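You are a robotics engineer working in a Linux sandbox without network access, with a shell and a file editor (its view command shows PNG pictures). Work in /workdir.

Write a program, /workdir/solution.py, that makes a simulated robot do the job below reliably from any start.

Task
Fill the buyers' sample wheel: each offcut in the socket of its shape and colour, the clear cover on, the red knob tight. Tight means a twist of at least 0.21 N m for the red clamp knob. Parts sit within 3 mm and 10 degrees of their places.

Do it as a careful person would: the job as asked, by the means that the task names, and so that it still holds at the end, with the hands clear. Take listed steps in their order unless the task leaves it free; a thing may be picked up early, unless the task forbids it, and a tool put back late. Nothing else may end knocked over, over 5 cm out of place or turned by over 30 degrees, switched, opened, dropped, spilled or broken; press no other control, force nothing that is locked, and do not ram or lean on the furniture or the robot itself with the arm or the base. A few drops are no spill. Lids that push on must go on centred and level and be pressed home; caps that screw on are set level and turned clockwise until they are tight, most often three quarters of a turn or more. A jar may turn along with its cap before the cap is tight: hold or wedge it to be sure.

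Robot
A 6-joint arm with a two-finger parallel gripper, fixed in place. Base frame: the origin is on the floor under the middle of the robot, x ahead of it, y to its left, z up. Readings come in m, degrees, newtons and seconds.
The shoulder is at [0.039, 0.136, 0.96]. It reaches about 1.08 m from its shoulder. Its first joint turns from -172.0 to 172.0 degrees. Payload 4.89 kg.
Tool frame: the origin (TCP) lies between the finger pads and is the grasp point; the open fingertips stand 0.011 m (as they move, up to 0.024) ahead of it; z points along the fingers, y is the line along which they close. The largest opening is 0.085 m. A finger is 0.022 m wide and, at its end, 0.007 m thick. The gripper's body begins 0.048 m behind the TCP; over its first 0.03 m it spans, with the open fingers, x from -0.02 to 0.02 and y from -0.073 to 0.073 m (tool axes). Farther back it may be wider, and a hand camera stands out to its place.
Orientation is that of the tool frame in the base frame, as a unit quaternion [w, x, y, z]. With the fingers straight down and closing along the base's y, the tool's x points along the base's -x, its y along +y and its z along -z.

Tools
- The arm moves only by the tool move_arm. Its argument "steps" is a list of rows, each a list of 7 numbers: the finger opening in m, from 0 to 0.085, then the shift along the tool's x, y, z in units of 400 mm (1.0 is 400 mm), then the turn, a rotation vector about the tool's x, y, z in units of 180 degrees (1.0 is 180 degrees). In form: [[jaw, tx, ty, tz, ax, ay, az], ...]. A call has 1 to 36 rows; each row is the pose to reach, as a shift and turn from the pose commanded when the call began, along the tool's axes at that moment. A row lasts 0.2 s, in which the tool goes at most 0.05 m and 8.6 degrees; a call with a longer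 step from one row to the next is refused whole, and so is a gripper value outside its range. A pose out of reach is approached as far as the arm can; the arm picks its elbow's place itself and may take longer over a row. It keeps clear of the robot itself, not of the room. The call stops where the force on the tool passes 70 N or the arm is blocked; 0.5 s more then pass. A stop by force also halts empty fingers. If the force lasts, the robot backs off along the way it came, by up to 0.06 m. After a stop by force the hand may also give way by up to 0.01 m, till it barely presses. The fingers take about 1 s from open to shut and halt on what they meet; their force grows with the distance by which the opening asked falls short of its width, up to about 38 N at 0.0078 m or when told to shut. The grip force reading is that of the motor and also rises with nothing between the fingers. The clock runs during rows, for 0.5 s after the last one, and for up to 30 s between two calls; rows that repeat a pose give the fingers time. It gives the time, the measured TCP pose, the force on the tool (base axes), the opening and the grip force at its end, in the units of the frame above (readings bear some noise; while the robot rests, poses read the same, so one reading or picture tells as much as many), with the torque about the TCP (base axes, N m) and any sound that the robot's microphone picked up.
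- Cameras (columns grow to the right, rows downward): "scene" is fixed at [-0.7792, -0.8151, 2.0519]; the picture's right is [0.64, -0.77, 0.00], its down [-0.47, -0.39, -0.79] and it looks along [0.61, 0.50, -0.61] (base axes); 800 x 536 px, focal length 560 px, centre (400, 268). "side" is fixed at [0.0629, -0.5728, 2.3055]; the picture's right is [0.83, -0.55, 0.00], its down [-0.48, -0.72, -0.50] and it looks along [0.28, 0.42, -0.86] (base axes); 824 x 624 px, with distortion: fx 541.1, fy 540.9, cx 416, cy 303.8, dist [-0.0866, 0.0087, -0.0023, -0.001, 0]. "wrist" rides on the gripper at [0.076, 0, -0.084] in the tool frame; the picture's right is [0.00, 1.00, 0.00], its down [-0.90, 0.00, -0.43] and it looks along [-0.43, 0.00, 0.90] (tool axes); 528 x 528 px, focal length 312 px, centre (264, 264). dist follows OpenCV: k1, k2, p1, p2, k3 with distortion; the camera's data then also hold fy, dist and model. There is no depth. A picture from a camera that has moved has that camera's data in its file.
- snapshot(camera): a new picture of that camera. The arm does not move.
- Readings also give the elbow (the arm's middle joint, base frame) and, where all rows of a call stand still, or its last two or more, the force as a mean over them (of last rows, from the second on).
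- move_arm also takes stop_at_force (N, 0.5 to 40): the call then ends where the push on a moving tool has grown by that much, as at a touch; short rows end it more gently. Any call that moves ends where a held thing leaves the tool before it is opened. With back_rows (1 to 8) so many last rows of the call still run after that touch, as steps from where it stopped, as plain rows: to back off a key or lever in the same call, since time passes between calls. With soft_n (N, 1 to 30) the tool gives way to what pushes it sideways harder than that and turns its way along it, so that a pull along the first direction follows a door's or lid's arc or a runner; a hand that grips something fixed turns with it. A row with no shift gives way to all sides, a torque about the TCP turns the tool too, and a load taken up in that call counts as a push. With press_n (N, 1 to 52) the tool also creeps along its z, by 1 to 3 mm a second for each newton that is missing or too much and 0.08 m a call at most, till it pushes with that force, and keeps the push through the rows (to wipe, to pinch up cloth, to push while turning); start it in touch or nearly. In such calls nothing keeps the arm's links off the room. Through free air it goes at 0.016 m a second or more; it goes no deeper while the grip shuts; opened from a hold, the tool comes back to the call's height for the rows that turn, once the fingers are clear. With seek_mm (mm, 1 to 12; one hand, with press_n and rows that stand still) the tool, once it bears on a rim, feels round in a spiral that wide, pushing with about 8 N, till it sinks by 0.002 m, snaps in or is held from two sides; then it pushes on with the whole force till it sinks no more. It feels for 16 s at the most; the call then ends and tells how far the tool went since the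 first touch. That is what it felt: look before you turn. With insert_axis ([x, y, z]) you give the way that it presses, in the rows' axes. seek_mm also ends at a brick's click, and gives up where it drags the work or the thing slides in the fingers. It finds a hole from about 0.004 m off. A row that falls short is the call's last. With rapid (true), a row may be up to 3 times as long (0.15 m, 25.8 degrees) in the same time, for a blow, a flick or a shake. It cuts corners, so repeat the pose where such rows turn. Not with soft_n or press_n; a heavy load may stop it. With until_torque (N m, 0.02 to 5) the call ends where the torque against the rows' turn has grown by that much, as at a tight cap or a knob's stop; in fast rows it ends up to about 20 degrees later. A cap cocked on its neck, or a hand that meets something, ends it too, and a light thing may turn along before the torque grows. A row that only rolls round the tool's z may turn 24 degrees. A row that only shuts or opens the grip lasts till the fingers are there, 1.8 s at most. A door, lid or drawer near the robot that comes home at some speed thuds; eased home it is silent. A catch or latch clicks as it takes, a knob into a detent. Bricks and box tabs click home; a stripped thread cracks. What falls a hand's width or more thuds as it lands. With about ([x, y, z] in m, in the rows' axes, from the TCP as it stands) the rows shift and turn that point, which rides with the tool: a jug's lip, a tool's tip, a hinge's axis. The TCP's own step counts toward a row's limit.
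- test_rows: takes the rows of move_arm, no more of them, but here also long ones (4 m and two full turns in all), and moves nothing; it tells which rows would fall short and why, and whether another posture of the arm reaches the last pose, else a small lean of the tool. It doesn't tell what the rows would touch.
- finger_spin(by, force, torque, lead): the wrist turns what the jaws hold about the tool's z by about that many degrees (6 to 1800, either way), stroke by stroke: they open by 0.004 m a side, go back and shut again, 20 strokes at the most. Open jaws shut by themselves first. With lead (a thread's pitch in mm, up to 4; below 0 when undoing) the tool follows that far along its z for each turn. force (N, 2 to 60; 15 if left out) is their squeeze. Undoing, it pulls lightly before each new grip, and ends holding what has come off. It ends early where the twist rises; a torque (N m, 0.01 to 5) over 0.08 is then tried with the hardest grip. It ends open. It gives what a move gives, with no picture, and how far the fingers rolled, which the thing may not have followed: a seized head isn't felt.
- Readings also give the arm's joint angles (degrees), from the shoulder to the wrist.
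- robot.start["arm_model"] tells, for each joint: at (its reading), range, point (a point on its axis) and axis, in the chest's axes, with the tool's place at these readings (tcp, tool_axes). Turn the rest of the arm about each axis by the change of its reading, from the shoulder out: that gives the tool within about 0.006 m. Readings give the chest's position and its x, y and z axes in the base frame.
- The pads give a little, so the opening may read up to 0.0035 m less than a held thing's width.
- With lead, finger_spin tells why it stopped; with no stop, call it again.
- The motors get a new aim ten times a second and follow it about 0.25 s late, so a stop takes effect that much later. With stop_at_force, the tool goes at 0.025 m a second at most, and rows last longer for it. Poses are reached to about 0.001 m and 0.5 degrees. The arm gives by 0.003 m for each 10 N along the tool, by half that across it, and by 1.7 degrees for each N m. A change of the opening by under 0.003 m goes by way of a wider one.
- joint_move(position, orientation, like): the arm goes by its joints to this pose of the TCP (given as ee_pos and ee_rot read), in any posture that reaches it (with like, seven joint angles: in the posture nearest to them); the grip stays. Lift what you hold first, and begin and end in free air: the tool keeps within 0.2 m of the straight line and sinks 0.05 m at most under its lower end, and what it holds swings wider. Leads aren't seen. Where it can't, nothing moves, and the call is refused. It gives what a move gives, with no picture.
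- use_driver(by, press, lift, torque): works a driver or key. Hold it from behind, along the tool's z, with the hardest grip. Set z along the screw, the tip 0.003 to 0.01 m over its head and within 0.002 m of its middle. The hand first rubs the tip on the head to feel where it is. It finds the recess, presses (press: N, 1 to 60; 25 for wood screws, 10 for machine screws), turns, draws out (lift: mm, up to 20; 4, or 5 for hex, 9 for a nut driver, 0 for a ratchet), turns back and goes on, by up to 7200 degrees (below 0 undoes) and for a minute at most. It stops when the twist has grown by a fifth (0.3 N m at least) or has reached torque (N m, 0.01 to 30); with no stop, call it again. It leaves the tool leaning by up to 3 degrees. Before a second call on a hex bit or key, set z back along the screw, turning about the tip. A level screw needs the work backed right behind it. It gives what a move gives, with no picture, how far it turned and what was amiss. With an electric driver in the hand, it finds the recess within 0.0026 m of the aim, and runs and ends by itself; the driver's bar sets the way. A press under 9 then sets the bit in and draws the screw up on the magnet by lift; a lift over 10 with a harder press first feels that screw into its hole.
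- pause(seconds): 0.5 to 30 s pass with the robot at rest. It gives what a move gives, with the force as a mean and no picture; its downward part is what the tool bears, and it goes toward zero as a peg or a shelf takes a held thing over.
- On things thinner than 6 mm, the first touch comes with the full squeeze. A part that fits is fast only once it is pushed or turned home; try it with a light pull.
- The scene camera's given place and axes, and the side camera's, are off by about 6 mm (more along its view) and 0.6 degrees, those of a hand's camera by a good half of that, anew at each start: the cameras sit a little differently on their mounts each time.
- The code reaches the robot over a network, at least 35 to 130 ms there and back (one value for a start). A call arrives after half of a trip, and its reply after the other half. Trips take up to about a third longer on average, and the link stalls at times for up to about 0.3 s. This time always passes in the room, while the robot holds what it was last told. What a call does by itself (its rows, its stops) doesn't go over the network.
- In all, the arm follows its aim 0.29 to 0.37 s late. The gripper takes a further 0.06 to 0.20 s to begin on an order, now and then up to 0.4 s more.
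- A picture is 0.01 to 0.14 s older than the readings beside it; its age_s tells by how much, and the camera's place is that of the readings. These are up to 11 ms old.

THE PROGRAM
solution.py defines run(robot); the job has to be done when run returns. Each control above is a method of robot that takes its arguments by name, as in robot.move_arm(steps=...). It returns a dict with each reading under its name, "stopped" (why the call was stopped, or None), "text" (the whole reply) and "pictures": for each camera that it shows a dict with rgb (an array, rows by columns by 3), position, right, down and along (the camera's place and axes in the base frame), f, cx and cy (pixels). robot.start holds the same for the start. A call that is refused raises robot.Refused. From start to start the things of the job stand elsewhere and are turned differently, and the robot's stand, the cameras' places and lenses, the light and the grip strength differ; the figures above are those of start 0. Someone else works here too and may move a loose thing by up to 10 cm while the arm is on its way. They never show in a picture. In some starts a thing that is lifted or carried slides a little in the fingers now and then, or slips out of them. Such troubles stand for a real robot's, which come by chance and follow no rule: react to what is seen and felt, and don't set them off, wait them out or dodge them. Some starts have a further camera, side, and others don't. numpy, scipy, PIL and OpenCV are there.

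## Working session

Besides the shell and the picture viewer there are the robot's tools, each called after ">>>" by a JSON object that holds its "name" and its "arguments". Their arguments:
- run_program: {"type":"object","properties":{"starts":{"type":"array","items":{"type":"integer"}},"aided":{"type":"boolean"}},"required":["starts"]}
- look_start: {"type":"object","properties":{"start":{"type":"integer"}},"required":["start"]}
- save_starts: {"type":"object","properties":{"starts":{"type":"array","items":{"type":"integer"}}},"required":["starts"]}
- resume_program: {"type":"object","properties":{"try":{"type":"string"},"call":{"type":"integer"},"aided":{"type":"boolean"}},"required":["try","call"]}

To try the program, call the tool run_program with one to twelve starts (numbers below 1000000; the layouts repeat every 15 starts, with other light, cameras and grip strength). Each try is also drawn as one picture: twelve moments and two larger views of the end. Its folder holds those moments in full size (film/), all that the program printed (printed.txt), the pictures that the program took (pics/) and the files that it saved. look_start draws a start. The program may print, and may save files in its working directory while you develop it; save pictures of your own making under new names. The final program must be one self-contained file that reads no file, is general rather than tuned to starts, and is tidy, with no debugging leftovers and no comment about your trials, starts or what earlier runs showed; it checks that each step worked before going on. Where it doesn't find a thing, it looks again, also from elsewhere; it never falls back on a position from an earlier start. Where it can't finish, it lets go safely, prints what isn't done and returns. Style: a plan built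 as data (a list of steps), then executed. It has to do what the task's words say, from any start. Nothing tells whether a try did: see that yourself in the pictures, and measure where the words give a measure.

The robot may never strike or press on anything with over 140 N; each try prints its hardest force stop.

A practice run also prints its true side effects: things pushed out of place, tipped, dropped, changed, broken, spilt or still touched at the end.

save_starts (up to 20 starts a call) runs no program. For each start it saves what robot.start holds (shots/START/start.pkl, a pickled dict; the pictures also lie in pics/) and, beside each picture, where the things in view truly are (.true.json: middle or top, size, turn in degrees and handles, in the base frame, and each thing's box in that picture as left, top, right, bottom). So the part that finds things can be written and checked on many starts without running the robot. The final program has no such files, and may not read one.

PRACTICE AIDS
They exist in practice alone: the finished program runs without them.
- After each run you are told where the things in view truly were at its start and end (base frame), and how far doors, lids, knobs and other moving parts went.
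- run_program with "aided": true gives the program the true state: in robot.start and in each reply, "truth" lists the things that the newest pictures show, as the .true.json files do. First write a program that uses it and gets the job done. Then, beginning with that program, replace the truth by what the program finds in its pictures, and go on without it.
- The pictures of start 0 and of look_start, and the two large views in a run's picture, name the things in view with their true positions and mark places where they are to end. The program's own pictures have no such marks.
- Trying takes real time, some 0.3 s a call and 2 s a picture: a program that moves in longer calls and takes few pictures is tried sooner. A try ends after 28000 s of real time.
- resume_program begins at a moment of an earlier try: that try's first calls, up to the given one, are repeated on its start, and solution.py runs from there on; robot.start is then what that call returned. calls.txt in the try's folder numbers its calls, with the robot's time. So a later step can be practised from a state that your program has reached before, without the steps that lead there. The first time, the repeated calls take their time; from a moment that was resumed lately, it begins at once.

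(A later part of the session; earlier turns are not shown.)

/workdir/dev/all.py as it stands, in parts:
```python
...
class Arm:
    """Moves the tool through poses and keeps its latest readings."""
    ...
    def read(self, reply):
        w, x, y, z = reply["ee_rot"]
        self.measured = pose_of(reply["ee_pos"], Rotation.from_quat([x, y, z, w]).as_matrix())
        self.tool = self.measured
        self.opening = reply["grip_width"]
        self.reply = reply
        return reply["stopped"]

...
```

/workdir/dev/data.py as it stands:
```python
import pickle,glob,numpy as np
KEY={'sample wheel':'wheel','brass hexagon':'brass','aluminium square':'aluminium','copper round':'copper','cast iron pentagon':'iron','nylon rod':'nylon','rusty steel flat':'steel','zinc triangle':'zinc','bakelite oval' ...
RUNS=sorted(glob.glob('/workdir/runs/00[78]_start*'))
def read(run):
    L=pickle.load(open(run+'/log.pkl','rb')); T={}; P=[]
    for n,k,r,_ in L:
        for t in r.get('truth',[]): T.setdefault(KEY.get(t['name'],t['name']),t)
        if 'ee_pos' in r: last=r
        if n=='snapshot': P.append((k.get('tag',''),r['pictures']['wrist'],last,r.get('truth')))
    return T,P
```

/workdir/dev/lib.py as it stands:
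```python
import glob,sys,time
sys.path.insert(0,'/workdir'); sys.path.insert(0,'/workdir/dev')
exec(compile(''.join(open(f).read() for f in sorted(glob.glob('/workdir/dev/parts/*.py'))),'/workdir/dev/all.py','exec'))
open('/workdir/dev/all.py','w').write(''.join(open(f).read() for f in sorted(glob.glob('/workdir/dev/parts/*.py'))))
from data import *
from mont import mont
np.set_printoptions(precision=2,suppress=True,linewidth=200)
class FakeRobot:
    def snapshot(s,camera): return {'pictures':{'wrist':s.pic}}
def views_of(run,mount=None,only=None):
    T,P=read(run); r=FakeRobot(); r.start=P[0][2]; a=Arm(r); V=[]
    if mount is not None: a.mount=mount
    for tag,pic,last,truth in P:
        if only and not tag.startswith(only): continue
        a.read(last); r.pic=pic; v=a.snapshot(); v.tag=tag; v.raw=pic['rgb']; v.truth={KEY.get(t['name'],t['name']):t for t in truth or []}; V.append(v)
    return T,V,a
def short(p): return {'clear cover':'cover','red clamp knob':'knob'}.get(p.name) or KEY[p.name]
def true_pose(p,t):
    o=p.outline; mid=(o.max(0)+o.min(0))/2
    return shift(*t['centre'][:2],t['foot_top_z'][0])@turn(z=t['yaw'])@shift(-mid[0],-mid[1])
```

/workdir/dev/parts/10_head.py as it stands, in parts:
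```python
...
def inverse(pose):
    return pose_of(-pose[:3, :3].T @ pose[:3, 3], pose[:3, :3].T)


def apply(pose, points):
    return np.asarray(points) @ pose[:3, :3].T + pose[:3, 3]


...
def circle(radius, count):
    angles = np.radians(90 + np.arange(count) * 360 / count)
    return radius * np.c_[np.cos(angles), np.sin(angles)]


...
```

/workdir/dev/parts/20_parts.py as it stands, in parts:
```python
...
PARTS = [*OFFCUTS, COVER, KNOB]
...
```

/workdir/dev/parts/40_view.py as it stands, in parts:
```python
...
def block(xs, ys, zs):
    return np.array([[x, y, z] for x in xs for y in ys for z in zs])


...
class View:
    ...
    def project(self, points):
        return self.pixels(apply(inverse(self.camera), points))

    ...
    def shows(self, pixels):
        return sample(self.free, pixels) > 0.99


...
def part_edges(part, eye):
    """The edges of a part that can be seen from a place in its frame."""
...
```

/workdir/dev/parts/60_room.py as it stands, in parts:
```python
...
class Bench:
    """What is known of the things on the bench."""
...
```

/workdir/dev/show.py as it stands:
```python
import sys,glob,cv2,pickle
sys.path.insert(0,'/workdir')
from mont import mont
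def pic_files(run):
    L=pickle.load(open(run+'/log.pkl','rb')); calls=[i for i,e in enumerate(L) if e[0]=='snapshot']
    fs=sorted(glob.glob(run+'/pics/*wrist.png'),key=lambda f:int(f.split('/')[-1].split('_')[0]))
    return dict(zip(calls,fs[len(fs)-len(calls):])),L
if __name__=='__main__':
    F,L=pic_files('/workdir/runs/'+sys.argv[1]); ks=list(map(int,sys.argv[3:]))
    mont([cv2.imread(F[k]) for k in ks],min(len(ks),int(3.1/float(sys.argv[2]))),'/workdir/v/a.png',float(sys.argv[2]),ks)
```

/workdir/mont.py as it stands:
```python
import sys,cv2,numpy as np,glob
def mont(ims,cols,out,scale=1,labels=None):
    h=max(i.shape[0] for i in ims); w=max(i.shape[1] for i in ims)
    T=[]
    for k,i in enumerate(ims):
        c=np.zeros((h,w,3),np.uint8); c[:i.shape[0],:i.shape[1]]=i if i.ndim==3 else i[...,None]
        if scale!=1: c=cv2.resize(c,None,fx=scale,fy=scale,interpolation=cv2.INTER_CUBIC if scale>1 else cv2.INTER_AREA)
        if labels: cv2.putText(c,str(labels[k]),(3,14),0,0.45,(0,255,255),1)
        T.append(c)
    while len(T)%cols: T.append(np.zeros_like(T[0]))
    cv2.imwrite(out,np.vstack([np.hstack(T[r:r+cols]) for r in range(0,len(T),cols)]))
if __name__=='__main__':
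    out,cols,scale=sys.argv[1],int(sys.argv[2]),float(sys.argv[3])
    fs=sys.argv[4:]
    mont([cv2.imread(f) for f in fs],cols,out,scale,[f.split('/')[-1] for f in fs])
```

```bash
cd /workdir
cat > dev/drops.py <<'E'
from lib import *
from show import pic_files
BY={p.name:p for p in PARTS}
def load_views(run,calls,mount,cache={}):
    if run not in cache: cache.clear(); cache[run]=pic_files(run)
    F,L=cache[run]; r=FakeRobot(); r.start=L[0][2]; a=Arm(r); a.mount=mount; V=[]
    for c in list(F)[:8]+list(calls):
        a.read([e[2] for e in L[:c] if 'ee_pos' in e[2]][-1]); r.pic=dict(L[c][2]['pictures']['wrist'],rgb=cv2.imread(F[c])[...,::-1])
        v=a.snapshot(); v.raw=r.pic['rgb']; v.truth={t['name']:t for t in L[c][2].get('truth',[])}; V.append(v)
    return V[8:]
def cases(pat='011_*'):
    return [(run,d) for run in sorted(glob.glob('/workdir/runs/'+pat)) for d in pickle.load(open(run+'/drops.pkl','rb'))]
def load(run,d):
    b=Bench(); b.wheel,b.trays,b.leaflets,b.bare_spots=d['wheel'],d['trays'],d['leaflets'],d['spots']
    b.loose={BY[n]:P for n,P in d['loose'].items()}; b.fitted={BY[n]:P for n,P in d['fitted'].items()}
    return BY[d['part']],b,load_views(run,d['calls'],d['mount'])
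def crop(v,c,half=50,sc=1.5,p=None,P=None):
    c=v.project(np.array([c]))[0]
    im=cv2.resize(cv2.getRectSubPix(v.raw[...,::-1].copy(),(2*half+1,2*half+1),tuple(map(float,np.clip(c,0,527)))),None,fx=sc,fy=sc,interpolation=cv2.INTER_CUBIC)
    if P is not None:
        pts,_=part_edges(p,(inverse(P)@v.camera)[:3,3])
        for q in (v.project(apply(P,pts))-np.clip(c,0,527)+half+0.5)*sc-0.5: cv2.circle(im,tuple(np.round(q).astype(int)),1,(255,0,255),-1)
    return im
if __name__=='__main__':
    ims=[];lab=[]
    for k,(run,d) in enumerate(cases()):
        p,b,V=load(run,d); c=d['truth']['centre']
        v=max(V,key=lambda v:v.shows(v.project(c+block([-.02,.02],[-.02,.02],[0]))).sum())
        ims.append(crop(v,c,55,1.6)); lab.append('%d %s %d'%(k,short(p)[:4],d['truth']['tilt']))
    mont(ims,9,'/workdir/v/a.png',1,lab)
E
cd dev; python drops.py
```

```text
(no output)
```

View /workdir/v/a.png

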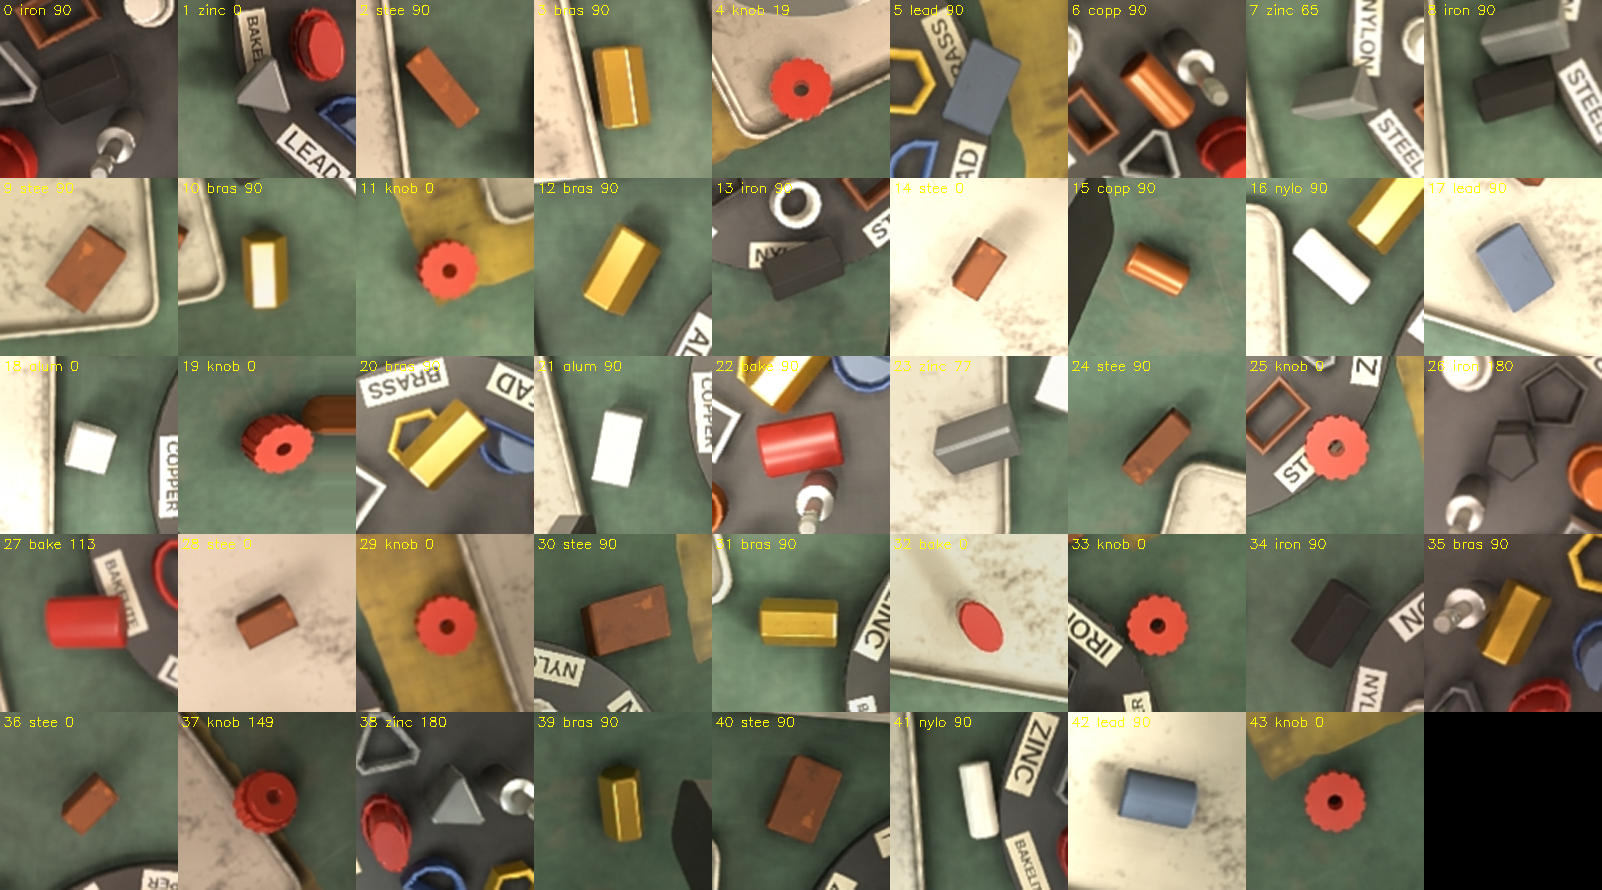

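```bash
cd /workdir && ls dev dev/parts && cat dev/build.sh && wc -l dev/parts/*
```

```text
dev:
__pycache__
all.py
ba.py
build.sh
cal13.pkl
collect.py
data.py
devrun.py
drops.py
exp_drop.py
kin0.py
lib.py
mounts.pkl
parts
show.py
sight.pkl
t1.py
t10.py
t11.py
t12.py
t13.py
t2.py
t3.py
t4.py
t5.py
t6.py
t7.py
t8.py
t9.py

dev/parts:
10_head.py
20_parts.py
30_arm.py
40_view.py
50_find.py
60_room.py
70_job.py
#!/bin/bash
cd /workdir; cat dev/parts/*.py > solution.py
if [ "$1" != final ]; then cat dev/devrun.py >> solution.py; fi
python -c "import ast;ast.parse(open('/workdir/solution.py').read())"; wc -l solution.py
   94 dev/parts/10_head.py
   58 dev/parts/20_parts.py
  148 dev/parts/30_arm.py
  207 dev/parts/40_view.py
  173 dev/parts/50_find.py
  158 dev/parts/60_room.py
  383 dev/parts/70_job.py
 1221 total
```

```bash
cd /workdir && cat dev/parts/10_head.py dev/parts/20_parts.py dev/parts/30_arm.py
```

```text
"""Fill the buyers' sample wheel: nine offcuts, the clear cover, the red clamp knob.

The wrist camera surveys the bench and is calibrated on the wheel's labels. Every part is then
located by fitting its model to the pictures, gripped with as little lean as reach and room
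allow, checked in the hand, and lowered into its place under force control.
Lengths are in metres, angles in degrees, poses are 4 x 4 matrices in the base frame.
"""
from dataclasses import dataclass, replace

import cv2
import numpy as np
from scipy.spatial.transform import Rotation


class Trouble(Exception):
    """A step did not work out; the text says what was seen or felt."""


class Slipped(Trouble):
    """The part is no longer between the fingers."""


# ---------------------------------------------------------------------------- poses

def shift(x=0.0, y=0.0, z=0.0):
    pose = np.eye(4)
    pose[:3, 3] = x, y, z
    return pose


def turn(x=0.0, y=0.0, z=0.0):
    """A rotation given as a rotation vector in degrees."""
    pose = np.eye(4)
    pose[:3, :3] = cv2.Rodrigues(np.radians([x, y, z]))[0]
    return pose


def pose_of(position, axes):
    pose = shift(*position)
    pose[:3, :3] = axes
    return pose


def inverse(pose):
    return pose_of(-pose[:3, :3].T @ pose[:3, 3], pose[:3, :3].T)


def apply(pose, points):
    return np.asarray(points) @ pose[:3, :3].T + pose[:3, 3]


def rotation_vector(pose):
    return Rotation.from_matrix(pose[:3, :3]).as_rotvec(degrees=True)


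def heading(vector):
    return np.degrees(np.arctan2(vector[1], vector[0]))


def wrap(angle, period=360.0):
    return (angle + period / 2) % period - period / 2


def tilt(pose):
    """Angle between a pose's z axis and the vertical."""
    return np.degrees(np.arccos(np.clip(pose[2, 2], -1, 1)))


def apart(a, b):
    """Horizontal distance between two poses."""
    return np.hypot(*(a[:2, 3] - b[:2, 3]))


def norm(vectors):
    return np.sqrt((np.asarray(vectors) ** 2).sum(-1))


def unit(vectors):
    return vectors / np.maximum(norm(vectors), 1e-12)[..., None]


def circle(radius, count):
    angles = np.radians(90 + np.arange(count) * 360 / count)
    return radius * np.c_[np.cos(angles), np.sin(angles)]


def rectangle(width, depth):
    return np.array([[1, 1], [-1, 1], [-1, -1], [1, -1]]) * [width / 2, depth / 2]


def at_height(outline, z):
    return np.c_[outline, np.full(len(outline), z)]


# ---------------------------------------------------------------------------- the parts

BENCH = 0.74
BENCH_TINT = (-0.19, -0.12, 0)          # a tint is log(R/G), log(B/G), log brightness over the bench's
TRAY_SIZE, TRAY_FLOOR, TRAY_RIM = (0.215, 0.235), 0.004, 0.012
LEAFLET_WIDTH, LEAFLET_DEPTH, LEAFLET_HEIGHT = 0.42, 0.193, 0.265
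# The wheel, in its own frame: the origin is on the bench under the post.
WHEEL_RADIUS, WHEEL_TOP, COLLAR_TOP, SOCKET_CIRCLE = 0.108, 0.012, 0.026, 0.066
SHOULDER_TOP, STUD_TOP = 0.053, 0.092
LABEL_CIRCLE, LABEL_SIZE = 0.097, (0.045, 0.0145)
THREAD_START, THREAD_PITCH_MM = 0.0846, 1.25
TIGHT, TIGHTEN_TO = 0.21, 0.3           # N m


@dataclass(eq=False)
class Part:
    """A convex prism; its frame has the origin in the middle of its foot and z along its axis."""
    name: str
    outline: np.ndarray                 # counterclockwise
    height: float
    symmetry: int                       # equal orientations in a full turn; 0 for a round part
    tint: tuple
    seat: float                         # height of its foot in the wheel
    socket: float | None = None         # bearing of its socket on the wheel
    grips: tuple = (0,)                 # turns of the closing line from the part's y
    bare: float = 0.017                 # the fingers keep this far above its foot
    bevel: float = 0.0
    bore: float = 0.0                   # radius of a hole along its axis
    flange: float = 0.0                 # radius of a disc round its foot


def offcut(name, outline, symmetry, tint, socket, grips=(0,)):
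    return Part(name, outline, 0.04, symmetry, tint, WHEEL_TOP, socket, grips, bevel=0.0007)


HALF_ROUND = np.array([[0.014 * np.cos(a), 0.014 * np.sin(a) - 0.007] for a in np.linspace(0, np.pi, 11)])
OFFCUTS = [                             # in the order that the leaflet shows
    offcut("copper round", circle(0.011, 20), 0, (0.5, -0.54, 0.05), -10),
    offcut("aluminium square", rectangle(0.02, 0.02), 4, (0, 0, 0.55), -50),
    offcut("brass hexagon", circle(0.0127, 6)[::-1, ::-1], 6, (0.2, -0.77, 0.15), -90),
    offcut("rusty steel flat", rectangle(0.026, 0.014), 2, (0.42, -0.33, -0.1), 110, (0, 90)),
    offcut("nylon rod", circle(0.008, 16), 0, (0, 0, 0.72), 70),
    offcut("cast iron pentagon", circle(0.013, 5), 5, (0.02, 0, -0.4), 30),
    offcut("lead half round", HALF_ROUND, 1, (-0.11, 0.17, 0.15), 230, (0, 90)),
    offcut("bakelite oval", circle(1, 20) * [0.014, 0.0085], 2, (0.92, -0.12, -0.1), 190, (0, 90)),
    offcut("zinc triangle", circle(0.0152, 3), 3, (0, 0, 0.3), 150)]
COVER = Part("clear cover", circle(0.015, 24), 0.024, 0, (0, 0, -0.43), SHOULDER_TOP, bare=0.0065, bore=0.0045, flange=0.082)
KNOB = Part("red clamp knob", circle(0.016, 24), 0.018, 0, (0.9, -0.18, 0), SHOULDER_TOP + COVER.height, bare=0.003, bore=0.0042)
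PARTS = [*OFFCUTS, COVER, KNOB]


def socket_frame(part):
    """The seated part in the wheel's frame; an offcut's y points at the post."""
    if part.socket is None:
        return shift(z=part.seat)
    return turn(z=part.socket) @ shift(SOCKET_CIRCLE, 0, part.seat) @ turn(z=90)


# ---------------------------------------------------------------------------- the arm

DOWN = turn(y=180)                      # fingers straight down, closing along the base's y
ARM_BASE = np.array([0.06, 0.0, 0.96])  # where the first two joint axes meet
UPPER_ARM, FOREARM, WRIST_OFFSET, WRIST_LINK, HAND_LENGTH = 0.425, 0.392, 0.134, 0.1, 0.242
LOWEST_JOINTS = np.array([-165, -85, 14, -60, 25, -171])
HIGHEST_JOINTS = np.array([165, 105, 158, 265, 155, 171])
OPEN = 0.085
NOMINAL_CAMERA = shift(0.077, 0, -0.0857) @ turn(y=-25.5) @ turn(z=90)


def wrist_chain(tool):
    """Joint angles (elbow up) for a tool pose, and the centres of wrist and elbow."""
    along = tool[:3, 2]
    wrist = tool[:3, 3] - HAND_LENGTH * along - ARM_BASE
    q1 = np.arctan2(wrist[1], wrist[0]) - np.arcsin(min(1, WRIST_OFFSET / np.hypot(*wrist[:2])))
    ahead, left = np.array([np.cos(q1), np.sin(q1), 0]), np.array([-np.sin(q1), np.cos(q1), 0])
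    link = unit(np.cross(along, left))
    inner = wrist - WRIST_LINK * link
    out, up = inner @ ahead, inner[2]
    bend = (out ** 2 + up ** 2 - UPPER_ARM ** 2 - FOREARM ** 2) / (2 * UPPER_ARM * FOREARM)
    q3 = np.arccos(np.clip(bend, -1, 1))
    q2 = np.arctan2(out, up) - np.arctan2(FOREARM * np.sin(q3), UPPER_ARM + FOREARM * np.cos(q3))
    q4 = q2 + q3 + np.arctan2(link[2], link @ ahead)
    q5 = np.arccos(-along @ left)
    zero = np.cross(link, along)
    q6 = np.arctan2(np.cross(zero, tool[:3, 1]) @ along, zero @ tool[:3, 1])
    forearm_end = inner - (WRIST_OFFSET - 0.007) * left
    elbow = UPPER_ARM * (np.sin(q2) * ahead + [0, 0, np.cos(q2)])
    centres = np.array([wrist, inner, forearm_end, elbow]) + ARM_BASE
    return np.degrees([q1, q2, q3, q4, q5, q6]), centres


def reachable(tool, slack=0.0):
    joints = wrist_chain(tool)[0]
    return bool(np.all(joints > LOWEST_JOINTS - slack) and np.all(joints < HIGHEST_JOINTS + slack))


def fingertips_ahead(opening):
    """How far the fingertips stand ahead of the TCP; they swing on links of 57 mm."""
    return 0.024 - 0.057 + np.sqrt(0.057 ** 2 - (opening / 2 - 0.006) ** 2)


def lattice(xs, ys, zs, radius):
    return np.array([[x, y, z, radius] for x in xs for y in ys for z in zs])


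def hand_spheres(opening):
    """The gripper and its camera as spheres (x, y, z, radius) in the tool frame."""
    tip, pad = fingertips_ahead(opening), opening / 2
    sides = np.array([-1, 1])
    return np.vstack([
        lattice([-0.0085, 0, 0.0085], sides * (pad + 0.0037), tip - np.array([0.003, 0.009, 0.015]), 0.0037),
        lattice([-0.006, 0.006], sides * (pad + 0.006), tip - np.array([0.023, 0.032]), 0.0065),
        lattice([-0.007, 0.007], sides * (pad + 0.012), [tip - 0.046], 0.012),
        lattice([-0.006, 0.006], sides * (pad + 0.021), [tip - 0.056], 0.013),
        lattice([0], np.linspace(-1, 1, 5) * (0.04 + pad / 3), [-0.068], 0.022),
        lattice([0], sides * 0.04, [-0.095], 0.025),
        lattice([0], [0], [-0.11, -0.15, -0.19], 0.045),
        lattice([0.082], sides * 0.01, [-0.097], 0.028),
        lattice([0.055], [0], [-0.125], 0.022)])


def arm_spheres(tool):
    wrist, inner, forearm_end, elbow = wrist_chain(tool)[1]
    centres = [wrist, inner, (inner + forearm_end) / 2, *np.linspace(forearm_end, elbow, 6)]
    return np.c_[centres, np.full(len(centres), 0.062)]


def placed(pose, spheres):
    return np.c_[apply(pose, spheres[:, :3]), spheres[:, 3]]


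def lean_and_spin(tool):
    """A tool pose as position, lean away from straight down, and spin within the wrist's range."""
    axis = np.cross([0, 0, -1], tool[:3, 2])
    lean = unit(axis) * np.degrees(np.arctan2(norm(axis), -tool[2, 2]))
    spin = heading((turn(*-lean) @ tool)[:3, 1]) - 90
    joints = wrist_chain(tool)[0]
    around = joints[0] - joints[5]
    return np.r_[tool[:3, 3], lean, around + wrap(spin - around)]


def between(start, goal, step):
    """Poses from start (left out) to goal along a straight line, each one row apart."""
    a, b = lean_and_spin(start), lean_and_spin(goal)
    turning = norm(b[3:6] - a[3:6]) + abs(b[6] - a[6])
    count = int(max(1, np.ceil(norm(b[:3] - a[:3]) / step), np.ceil(turning / 7.5)))
    return [shift(*v[:3]) @ turn(*v[3:6]) @ turn(z=v[6]) @ DOWN for v in np.linspace(a, b, count + 1)[1:]]


def camera_pose(picture):
    axes = np.c_[picture["right"], picture["down"], picture["along"]]
    return pose_of(picture["position"], Rotation.from_matrix(axes).as_matrix())


class Arm:
    """Moves the tool through poses and keeps its latest readings."""

    def __init__(self, robot):
        self.robot = robot
        self.jaw = OPEN
        self.mount = np.eye(4)          # true camera pose relative to the reported one
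        self.camera_samples, self.bench_tints = [], []
        self.read(robot.start)

    def read(self, reply):
        w, x, y, z = reply["ee_rot"]
        self.measured = pose_of(reply["ee_pos"], Rotation.from_quat([x, y, z, w]).as_matrix())
        self.tool = self.measured
        self.opening = reply["grip_width"]
        self.reply = reply
        return reply["stopped"]

    def call(self, control, **arguments):
        try:
            return self.read(getattr(self.robot, control)(**arguments))
        except self.robot.Refused as refusal:
            raise Trouble(f"{control} was refused: {refusal}") from None

    def follow(self, poses, **options):
        """Run through the poses; returns why the arm stopped early, if it did."""
        for first in range(0, len(poses), 36):
            steps = [inverse(self.tool) @ pose for pose in poses[first:first + 36]]
            rows = [[self.jaw, *map(float, step[:3, 3] / 0.4), *map(float, rotation_vector(step) / 180)]
                    for step in steps]
            if stopped := self.call("move_arm", steps=rows, **options):
                return stopped
        return None

    def line(self, goal, step=0.025, **options):
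        return self.follow(between(self.tool, goal, step), **options)

    def set_jaw(self, opening):
        self.jaw = float(np.clip(opening, 0, OPEN))
        self.follow([self.tool])

    def snapshot(self):
        """A wrist picture. Its camera pose is steadier than the TCP reading and refines it."""
        picture = self.robot.snapshot(camera="wrist")["pictures"]["wrist"]
        reported = camera_pose(picture)
        self.camera_samples.append(inverse(self.measured) @ reported)
        samples = np.array(self.camera_samples)
        in_tool = pose_of(samples[:, :3, 3].mean(0), Rotation.from_matrix(samples[:, :3, :3]).mean().as_matrix())
        self.tool = reported @ inverse(in_tool)
        return View(picture, reported, self)
```

```bash
cd /workdir && cat dev/parts/40_view.py dev/parts/50_find.py
```

```text
# ---------------------------------------------------------------------------- pictures

def block(xs, ys, zs):
    return np.array([[x, y, z] for x in xs for y in ys for z in zs])


def sample(image, pixels):
    """The image at pixel positions of any shape (..., 2), interpolated."""
    flat = pixels.reshape(-1, 2).astype(np.float32)
    count = len(flat)
    grid = np.resize(flat, (count // 1024 + 1, 1024, 2))
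    values = cv2.remap(image, grid, None, cv2.INTER_LINEAR, borderMode=cv2.BORDER_CONSTANT)
    return values.reshape(-1, *image.shape[2:])[:count].reshape(*pixels.shape[:-1], *image.shape[2:])


class View:
    """A wrist picture, with what is needed to project into it."""

    def __init__(self, picture, reported, arm):
        self.reported, self.arm = reported, arm
        self.tool, self.opening = arm.tool, arm.opening
        self.focal = picture["f"]
        self.centre = np.array([picture["cx"], picture["cy"]]) - 0.5
        self.rgb = cv2.GaussianBlur(picture["rgb"].astype(np.float32), (0, 0), 0.7)
        logs = np.log(self.rgb + 12)
        self.tint = np.dstack([logs[..., 0] - logs[..., 1], logs[..., 2] - logs[..., 1], logs.mean(-1)])
        self.balance_on_bench()
        self.contrast = self.tint * np.float32([2.5, 2.5, 1])
        self.mask_gripper()

    @property
    def camera(self):
        return self.reported @ self.arm.mount

    def pixels(self, in_camera):
        return in_camera[..., :2] / np.maximum(in_camera[..., 2:], 0.01) * self.focal + self.centre

    def project(self, points):
        return self.pixels(apply(inverse(self.camera), points))

    def balance_on_bench(self):
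        """Take the colour cast and the strength of the light out of the tints."""
        tints = self.tint[::4, ::4].reshape(-1, 3)
        self.arm.bench_tints.append(np.median(tints[tints[:, 0] <= np.percentile(tints[:, 0], 20)], 0))
        bench = np.median(self.arm.bench_tints, 0)
        green = norm(tints[:, :2] - bench[:2]) < 0.05
        if green.mean() > 0.05:
            bench[2] = np.median(tints[green, 2])
        self.tint -= bench - BENCH_TINT

    def mask_gripper(self):
        tip, pad = fingertips_ahead(self.opening), self.opening / 2 + 0.001
        blocks = [block([-0.02, 0.02], [-0.04, 0.04], [-0.049, -0.075])]
        for side in (-1, 1):
            blocks.append(np.vstack([block([-0.012, 0.012], side * (pad + np.array([0, 0.008])), [tip + 0.001]),
                                     block([-0.012, 0.012], side * (pad + np.array([0, 0.016])), [tip - 0.038])]))
            blocks.append(np.vstack([block([-0.02, 0.02], side * (pad + np.array([-0.003, 0.045])), [tip - 0.04]),
                                     block([-0.02, 0.02], side * np.array([0.005, 0.075]), [-0.075])]))
        self.free = np.zeros(self.rgb.shape[:2], np.float32)
        self.free[2:-2, 2:-2] = 1
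        for corners in blocks:
            hull = cv2.convexHull(self.project(apply(self.tool, corners)).astype(np.int32))
            cv2.fillConvexPoly(self.free, hull, 0)

    def shows(self, pixels):
        return sample(self.free, pixels) > 0.99


def along_edges(starts, ends, spacing):
    """Points spread over straight edges, their directions, and the edge that each lies on."""
    counts = np.maximum(1, np.round(norm(ends - starts) / spacing)).astype(int)
    edge = np.repeat(np.arange(len(counts)), counts)
    share = (np.concatenate([np.arange(count) for count in counts]) + 0.5) / counts[edge]
    return starts[edge] + share[:, None] * (ends - starts)[edge], unit(ends - starts)[edge], edge


def edge_pixels(view, to_camera, points, directions):
    """Where edge points fall in the picture, and the normals that point to their right."""
    pixels = view.pixels(apply(to_camera, points))
    tangent = unit(view.pixels(apply(to_camera, points + 0.001 * directions)) - pixels)
    return pixels, np.stack([-tangent[:, 1], tangent[:, 0]], -1)


def nearest_edges(view, pixels, normals, reach, bright_inside):
    """For each point, the offset along its normal to the best edge within reach, and its strength."""
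    offsets = np.arange(-reach - 1, reach + 1.01, 0.5)
    spots = pixels[:, None] + offsets[:, None] * normals[:, None]
    tangents = normals[:, None, ::-1] * [1, -1]
    image = view.rgb / 100 if bright_inside else view.contrast
    profile = sum(sample(image, spots + k * tangents) for k in (-1, 0, 1)) / 3
    steps = profile[:, :-2] - profile[:, 2:]
    slope = steps.mean(-1) if bright_inside else norm(steps)
    offsets = offsets[1:-1]
    peaks = (slope[:, 1:-1] >= slope[:, :-2]) & (slope[:, 1:-1] > slope[:, 2:])
    merit = peaks * np.sqrt(np.maximum(slope[:, 1:-1], 0)) * np.exp(-0.5 * (offsets[1:-1] / reach) ** 2)
    best, rows = merit.argmax(1) + 1, np.arange(len(pixels))
    before, peak, after = slope[rows, best - 1], slope[rows, best], slope[rows, best + 1]
    fine = np.clip(0.5 * (before - after) / np.minimum(before - 2 * peak + after, -1e-6), -0.5, 0.5)
    return offsets[best] + 0.5 * fine, peak * (merit.max(1) > 0)


def fit_edges(views, edges, to_camera, spread, reaches, bright_inside=False):
    """Find the parameters that lay a model's edges on those in the pictures.

    edges(eye) gives the model's points and directions as seen from a place in its frame;
    to_camera(view, parameters) its pose in a camera. The parameters start at zero and are
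    expected within their spread. Also returns the share of the edge points that found an edge.
    """
    spread = np.asarray(spread, float)
    scaled, support = np.zeros(len(spread)), 0.0
    for reach in reaches:
        slopes, misses, strengths = [], [], []
        for view in views:
            pose = to_camera(view, scaled * spread)
            points, directions = edges(inverse(pose)[:3, 3])
            pixels, normals = edge_pixels(view, pose, points, directions)
            seen = view.shows(pixels)
            if seen.sum() < 8:
                continue
            points, pixels, normals = points[seen], pixels[seen], normals[seen]
            miss, strength = nearest_edges(view, pixels, normals, reach, bright_inside)
            nudged = [view.pixels(apply(to_camera(view, (scaled + 0.01 * axis) * spread), points))
                      for axis in np.eye(len(spread))]
            slopes.append(((np.array(nudged) - pixels) * normals).sum(-1).T / 0.01)
            misses.append(miss)
            strengths.append(strength)
        if not slopes:
            break
        slopes, misses, strengths = map(np.concatenate, (slopes, misses, strengths))
        trust = np.clip(strengths / (0.25 if bright_inside else 0.1), 0, 1) ** 2
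        step = np.zeros(len(spread))
        for scale in (reach / 2, reach / 3, reach / 4, reach / 4):
            weights = trust / (1 + ((misses - slopes @ step) / scale) ** 2) ** 2
            normal = slopes.T @ (slopes * weights[:, None]) + np.eye(len(spread))
            step = np.linalg.solve(normal, slopes.T @ (weights * misses) - scaled)
        scaled = scaled + step
        support = np.mean((np.abs(misses - slopes @ step) < 0.9) & (trust > 0.2))
    return scaled * spread, support


def nudge(parameters):
    """A small pose change from three shifts and three turns."""
    return shift(*parameters[:3]) @ turn(*parameters[3:6])


def part_edges(part, eye):
    """The edges of a part that can be seen from a place in its frame."""
    foot, top = at_height(part.outline, 0), at_height(part.outline, part.height - part.bevel)
    sides = unit(np.roll(foot, -1, 0) - foot)
    facing = (np.cross(sides, [0, 0, 1]) * (eye - foot)).sum(1) > 0
    corner = (sides * np.roll(sides, 1, 0)).sum(1) < 0.7
    upright = (facing != np.roll(facing, 1)) | (facing & corner)
    rings = [(top, facing | (eye[2] > part.height)), (foot, (facing | (eye[2] < 0)) & (not part.flange))]
    if part.bore and eye[2] > part.height:
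        rings.append((at_height(circle(part.bore, 12), part.height), slice(None)))
    starts = np.vstack([foot[upright], *(ring[seen] for ring, seen in rings)])
    ends = np.vstack([top[upright], *(np.roll(ring, -1, 0)[seen] for ring, seen in rings)])
    return along_edges(starts, ends, 0.003)[:2]


def fit_standing(views, part, pose, reaches, spread=(0.004, 0.004, 0.0003)):
    """The pose of a part that rests on a level surface, and the share of its edges that was found."""
    def moved(p):
        return shift(*pose[:3, 3] + p[:3]) @ turn(z=p[3]) @ pose_of([0, 0, 0], pose[:3, :3])
    found, support = fit_edges(views, lambda eye: part_edges(part, eye),
                               lambda view, p: inverse(view.camera) @ moved(p),
                               [*spread, 10 if part.symmetry else 0.01], reaches)
    return moved(found), support


def fit_held(view, part, in_hand, spread, reaches):
    """A held part's pose in the tool frame; it can slide and turn in the plane of the pads."""
    def moved(p):
        return shift(*p[:3]) @ pad @ turn(y=p[3]) @ inverse(pad) @ in_hand @ turn(z=p[4])
    pad = shift(z=0.013)
    found, support = fit_edges([view], lambda eye: part_edges(part, eye),
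                               lambda view, p: inverse(view.camera) @ view.tool @ moved(p), spread, reaches)
    return moved(found), support


def label_edges(_eye=None):
    corners = at_height(rectangle(*LABEL_SIZE), WHEEL_TOP)
    labels = [apply(turn(z=part.socket) @ shift(LABEL_CIRCLE) @ turn(z=90), corners) for part in OFFCUTS]
    ends = [np.roll(label, -1, 0) for label in labels]
    return along_edges(np.vstack(labels), np.vstack(ends), 0.005)[:2]


def fit_wheel(views, wheel, reaches=(4, 2, 1.5)):
    """The wheel's pose from its labels, and the share of their edges that was found."""
    def moved(p):
        return wheel @ shift(p[0], p[1]) @ turn(z=p[2])
    found, support = fit_edges(views, label_edges, lambda view, p: inverse(view.camera) @ moved(p),
                               [0.005, 0.005, 3], reaches, bright_inside=True)
    return moved(found), support


def fit_mount(views, wheel, mount):
    """The camera's mounting error and the wheel's pose, from views with the hand turned."""
    def moved(p):
        return wheel @ shift(p[6], p[7]) @ turn(z=p[8])
    found, support = fit_edges(views, label_edges,
                               lambda view, p: inverse(view.reported @ mount @ nudge(p)) @ moved(p),
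                               [0.004, 0.004, 0.008, 0.5, 0.5, 0.5, 0.005, 0.005, 3], (10, 8, 5, 3, 2, 1.5),
                               bright_inside=True)
    return mount @ nudge(found), moved(found), support


# ---------------------------------------------------------------------------- searching the bench

WORK_AREA = np.array([[0.22, -1.0], [1.22, 0.4]])


class Patch:
    """A grid on the bench onto which views are laid and in which templates are sought."""

    def __init__(self, corners, cell):
        self.cell = cell
        self.xy = np.stack(np.meshgrid(*(np.arange(*span, cell) for span in corners.T), indexing="ij"), -1)

    def laid(self, view, image, height):
        """The image on this grid at a height, and where the view shows the grid."""
        pixels = view.project(np.dstack([self.xy, np.broadcast_to(height, self.xy.shape[:2])]))
        return sample(image, pixels), view.shows(pixels).astype(np.float32)

    def tints(self, views, height):
        """A mosaic in which each cell comes mostly from the steepest view of it."""
        total, weights = 0, 1e-6
        for view in views:
            tint, shown = self.laid(view, view.tint, height)
            weight = shown / (1 + (norm(self.xy - view.camera[:2, 3]) / 0.15) ** 2) ** 2
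            total, weights = total + tint * weight[..., None], weights + weight
        return np.float32(total / weights[..., None])

    def edge_directions(self, views, height):
        """The mean over the views of each cell's edge direction, as a vector at twice its angle."""
        total, count = 0, 0.25
        for view in views:
            contrast, shown = self.laid(view, view.contrast, height)
            dx, dy = (cv2.Sobel(contrast, -1, *order, scale=0.125) for order in ((0, 1), (1, 0)))
            xx, yy, xy = (np.einsum("ijk,ijk->ij", a, b) for a, b in ((dx, dx), (dy, dy), (dx, dy)))
            shown = cv2.erode(shown, np.ones((3, 3)))
            total = total + np.dstack([xx - yy, 2 * xy]) * (shown / (xx + yy + 0.0005))[..., None]
            count = count + shown
        return total / count[..., None]

    def search(self, layers, template, yaws, count, spacing):
        """The best places of a template as (score, x, y, yaw); template(yaw) gives points and weights."""
        layers = cv2.split(layers)
        best, best_yaw = np.full(layers[0].shape, -np.inf, np.float32), np.zeros(layers[0].shape)
        for yaw in yaws:
            points, weights = template(yaw)
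            cells = np.round(points[:, :2] / self.cell).astype(int)
            half = np.abs(cells).max()
            kernels = np.zeros((2 * half + 1, 2 * half + 1, len(layers)), np.float32)
            np.add.at(kernels, tuple(cells.T + half), weights.reshape(len(points), -1))
            score = sum(cv2.filter2D(layer, -1, kernels[..., k], borderType=cv2.BORDER_CONSTANT)
                        for k, layer in enumerate(layers))
            best_yaw[score > best] = yaw
            best = np.maximum(best, score)
        found = []
        for _ in range(count):
            at = np.unravel_index(best.argmax(), best.shape)
            found.append((best[at], *self.xy[at], best_yaw[at]))
            cv2.circle(best, (int(at[1]), int(at[0])), round(spacing / self.cell), -np.inf, -1)
        return found


def round_outline(outline, z, spacing):
    """Points along a closed outline, and its direction at each."""
    corners = at_height(outline, z)
    return along_edges(corners, np.roll(corners, -1, 0), spacing)[:2]


def turning(points, weights):
    return lambda yaw: (apply(turn(z=yaw), points), weights)


def opposed(inside, outside):
    """A template that scores 1 where a layer is 1 at all points inside and 0 at all points outside."""
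    weights = np.r_[np.full(len(inside), 1 / len(inside)), np.full(len(outside), -1 / len(outside))]
    return turning(np.vstack([inside, outside]), weights)


def paleness(tints):
    return np.clip((tints[..., 2] - 0.1) / 0.2, 0, 1) * np.clip((0.2 - norm(tints[..., :2])) / 0.08, 0, 1)


def wheel_template():
    dark = (0.02, 0, -0.3)
    marks = [(at_height(circle(0.035, 45), 0), dark)]
    for part in OFFCUTS:
        label = turn(z=part.socket) @ shift(LABEL_CIRCLE)
        marks += [(apply(label, block([-0.003, 0.003], np.linspace(-0.016, 0.016, 4), [0])), (0, 0, 0.4)),
                  (apply(turn(z=20) @ label, block([-0.006, 0, 0.006], [-0.002, 0.002], [0])), dark),
                  (apply(socket_frame(part), round_outline(part.outline * 1.2, 0, 0.005)[0]), part.tint)]
    weights = np.vstack([np.tile(tint, (len(points), 1)) for points, tint in marks])
    weights = (weights - weights.mean(0)) * [2, 2, 1]
    return turning(np.vstack([points for points, _ in marks]), weights / len(weights))


def find_furnishings(views):
    """Candidates for the wheel (best first), the trays, the leaflet, and places of bare bench."""
    def on_bench(found, least):
        return [shift(x, y, BENCH) @ turn(z=yaw) for score, x, y, yaw in found if score > least]

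    patch = Patch(WORK_AREA, 0.004)
    tints = patch.tints(views, BENCH + WHEEL_TOP)
    wheels = patch.search(np.clip(tints, -0.6, 0.6), wheel_template(), range(0, 360, 5), 3, 0.1)
    tray = opposed(*(round_outline(rectangle(*np.add(TRAY_SIZE, more)), 0, 0.005)[0] for more in (-0.022, 0.022)))
    trays = patch.search(paleness(tints), tray, range(-90, 90, 3), 2, 0.2)
    front, half = -LEAFLET_DEPTH / 2, LEAFLET_WIDTH / 2
    depths, ends = front + np.linspace(0.004, 0.012, 5), np.array([[-1], [1]]) * np.linspace(0.004, 0.02, 5)
    sides = np.array([[-half], [half]])
    leaflet = opposed(
        np.vstack([block([front + 0.003, front + 0.007], np.linspace(-half, half, 60), [0]),
                   block(depths, (sides - ends).ravel(), [0])]),
        np.vstack([block([front - 0.003, front - 0.007], np.linspace(-half, half, 60), [0]),
                   block(depths, (sides + ends).ravel(), [0])]))
    leaflets = patch.search(paleness(patch.tints(views, BENCH)), leaflet, np.arange(-30, 30, 1.5), 1, 0.2)
    bare = cv2.blur(np.float32(norm(tints[..., :2] - BENCH_TINT[:2]) < 0.12), (21, 21)) > 0.9
    spots = patch.xy[::5, ::5][bare[::5, ::5]]
    return on_bench(wheels, 0.1), on_bench(trays, 0.55), on_bench(leaflets, 0.6), spots


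def floor_under(xy, trays):
    """The height of what carries a part at these places."""
    height = np.full(xy.shape[:-1], BENCH)
    for tray in trays:
        inside = np.abs((xy - tray[:2, 3]) @ tray[:2, :2]) < np.divide(TRAY_SIZE, 2)
        height[inside.all(-1)] = BENCH + TRAY_FLOOR
    return height


def top_template(part):
    points, directions = round_outline(part.outline - 0.0003 * unit(part.outline), 0, 0.0015)

    def template(yaw):
        doubled = 2 * (np.arctan2(directions[:, 1], directions[:, 0]) + np.radians(yaw + 90))
        return apply(turn(z=yaw), points), np.c_[np.cos(doubled), np.sin(doubled)] / len(points)
    return template


def tint_gap(views, part, pose):
    """How far the colour at a pose is from a part's; its sides are darker, its top may glint white."""
    top = at_height(np.vstack([part.outline * 0.5, part.outline * 0.65]), part.height)
    core = block([-0.002, 0.002], [-0.002, 0.002], np.linspace(0.15, 0.5, 4) * part.height)
    gloss = np.array([0, 0.3, 0.6, 0.9])
    gaps = []
    for points, shade in ((top, 0), (core, -0.35)):
        tints = [np.median(sample(view.tint, pixels)[seen], 0) for view in views
                 for pixels in [view.project(apply(pose, points))] for seen in [view.shows(pixels)]
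                 if seen.mean() > 0.5]
        if tints:
            matt = np.add(part.tint, [0, 0, shade])
            looks = matt + gloss[:, None] * ([0, 0, part.tint[2] + 0.6] - matt)
            gaps.append((norm((np.median(tints, 0) - looks) * [5, 5, 0.9]) + 0.4 * gloss).min())
    return 0.7 * min(gaps) + 0.3 * max(gaps) if gaps else np.inf


def sightings(views, parts, corners, trays, is_free):
    """Where within the corners the parts stand, as {part: (pose, merit)}; a merit near 1 is a clear match."""
    patch = Patch(corners, 0.00125)
    floor = floor_under(patch.xy, trays)
    free = is_free(patch.xy)[..., None]
    fields = {height: patch.edge_directions(views, floor + height) * free for height in {p.height for p in parts}}
    candidates, found = [], {}
    for part in parts:
        yaws = range(0, 360 // part.symmetry, 10) if part.symmetry else [0]
        for score, x, y, yaw in patch.search(fields[part.height], top_template(part), yaws, 10, 0.015):
            pose = shift(x, y, floor_under(np.array([x, y]), trays)) @ turn(z=yaw)
            merit = score - 0.3 * tint_gap(views, part, pose)
            if merit > 0.15:
                pose, support = fit_standing(views, part, pose, (3, 2, 1.5))
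                candidates.append((merit + 0.4 * support, part, pose))
    for merit, part, pose in sorted(candidates, key=lambda candidate: -candidate[0]):
        if part not in found and all(apart(pose, other) > 0.016 for other, _ in found.values()):
            found[part] = pose, merit
    return found
```

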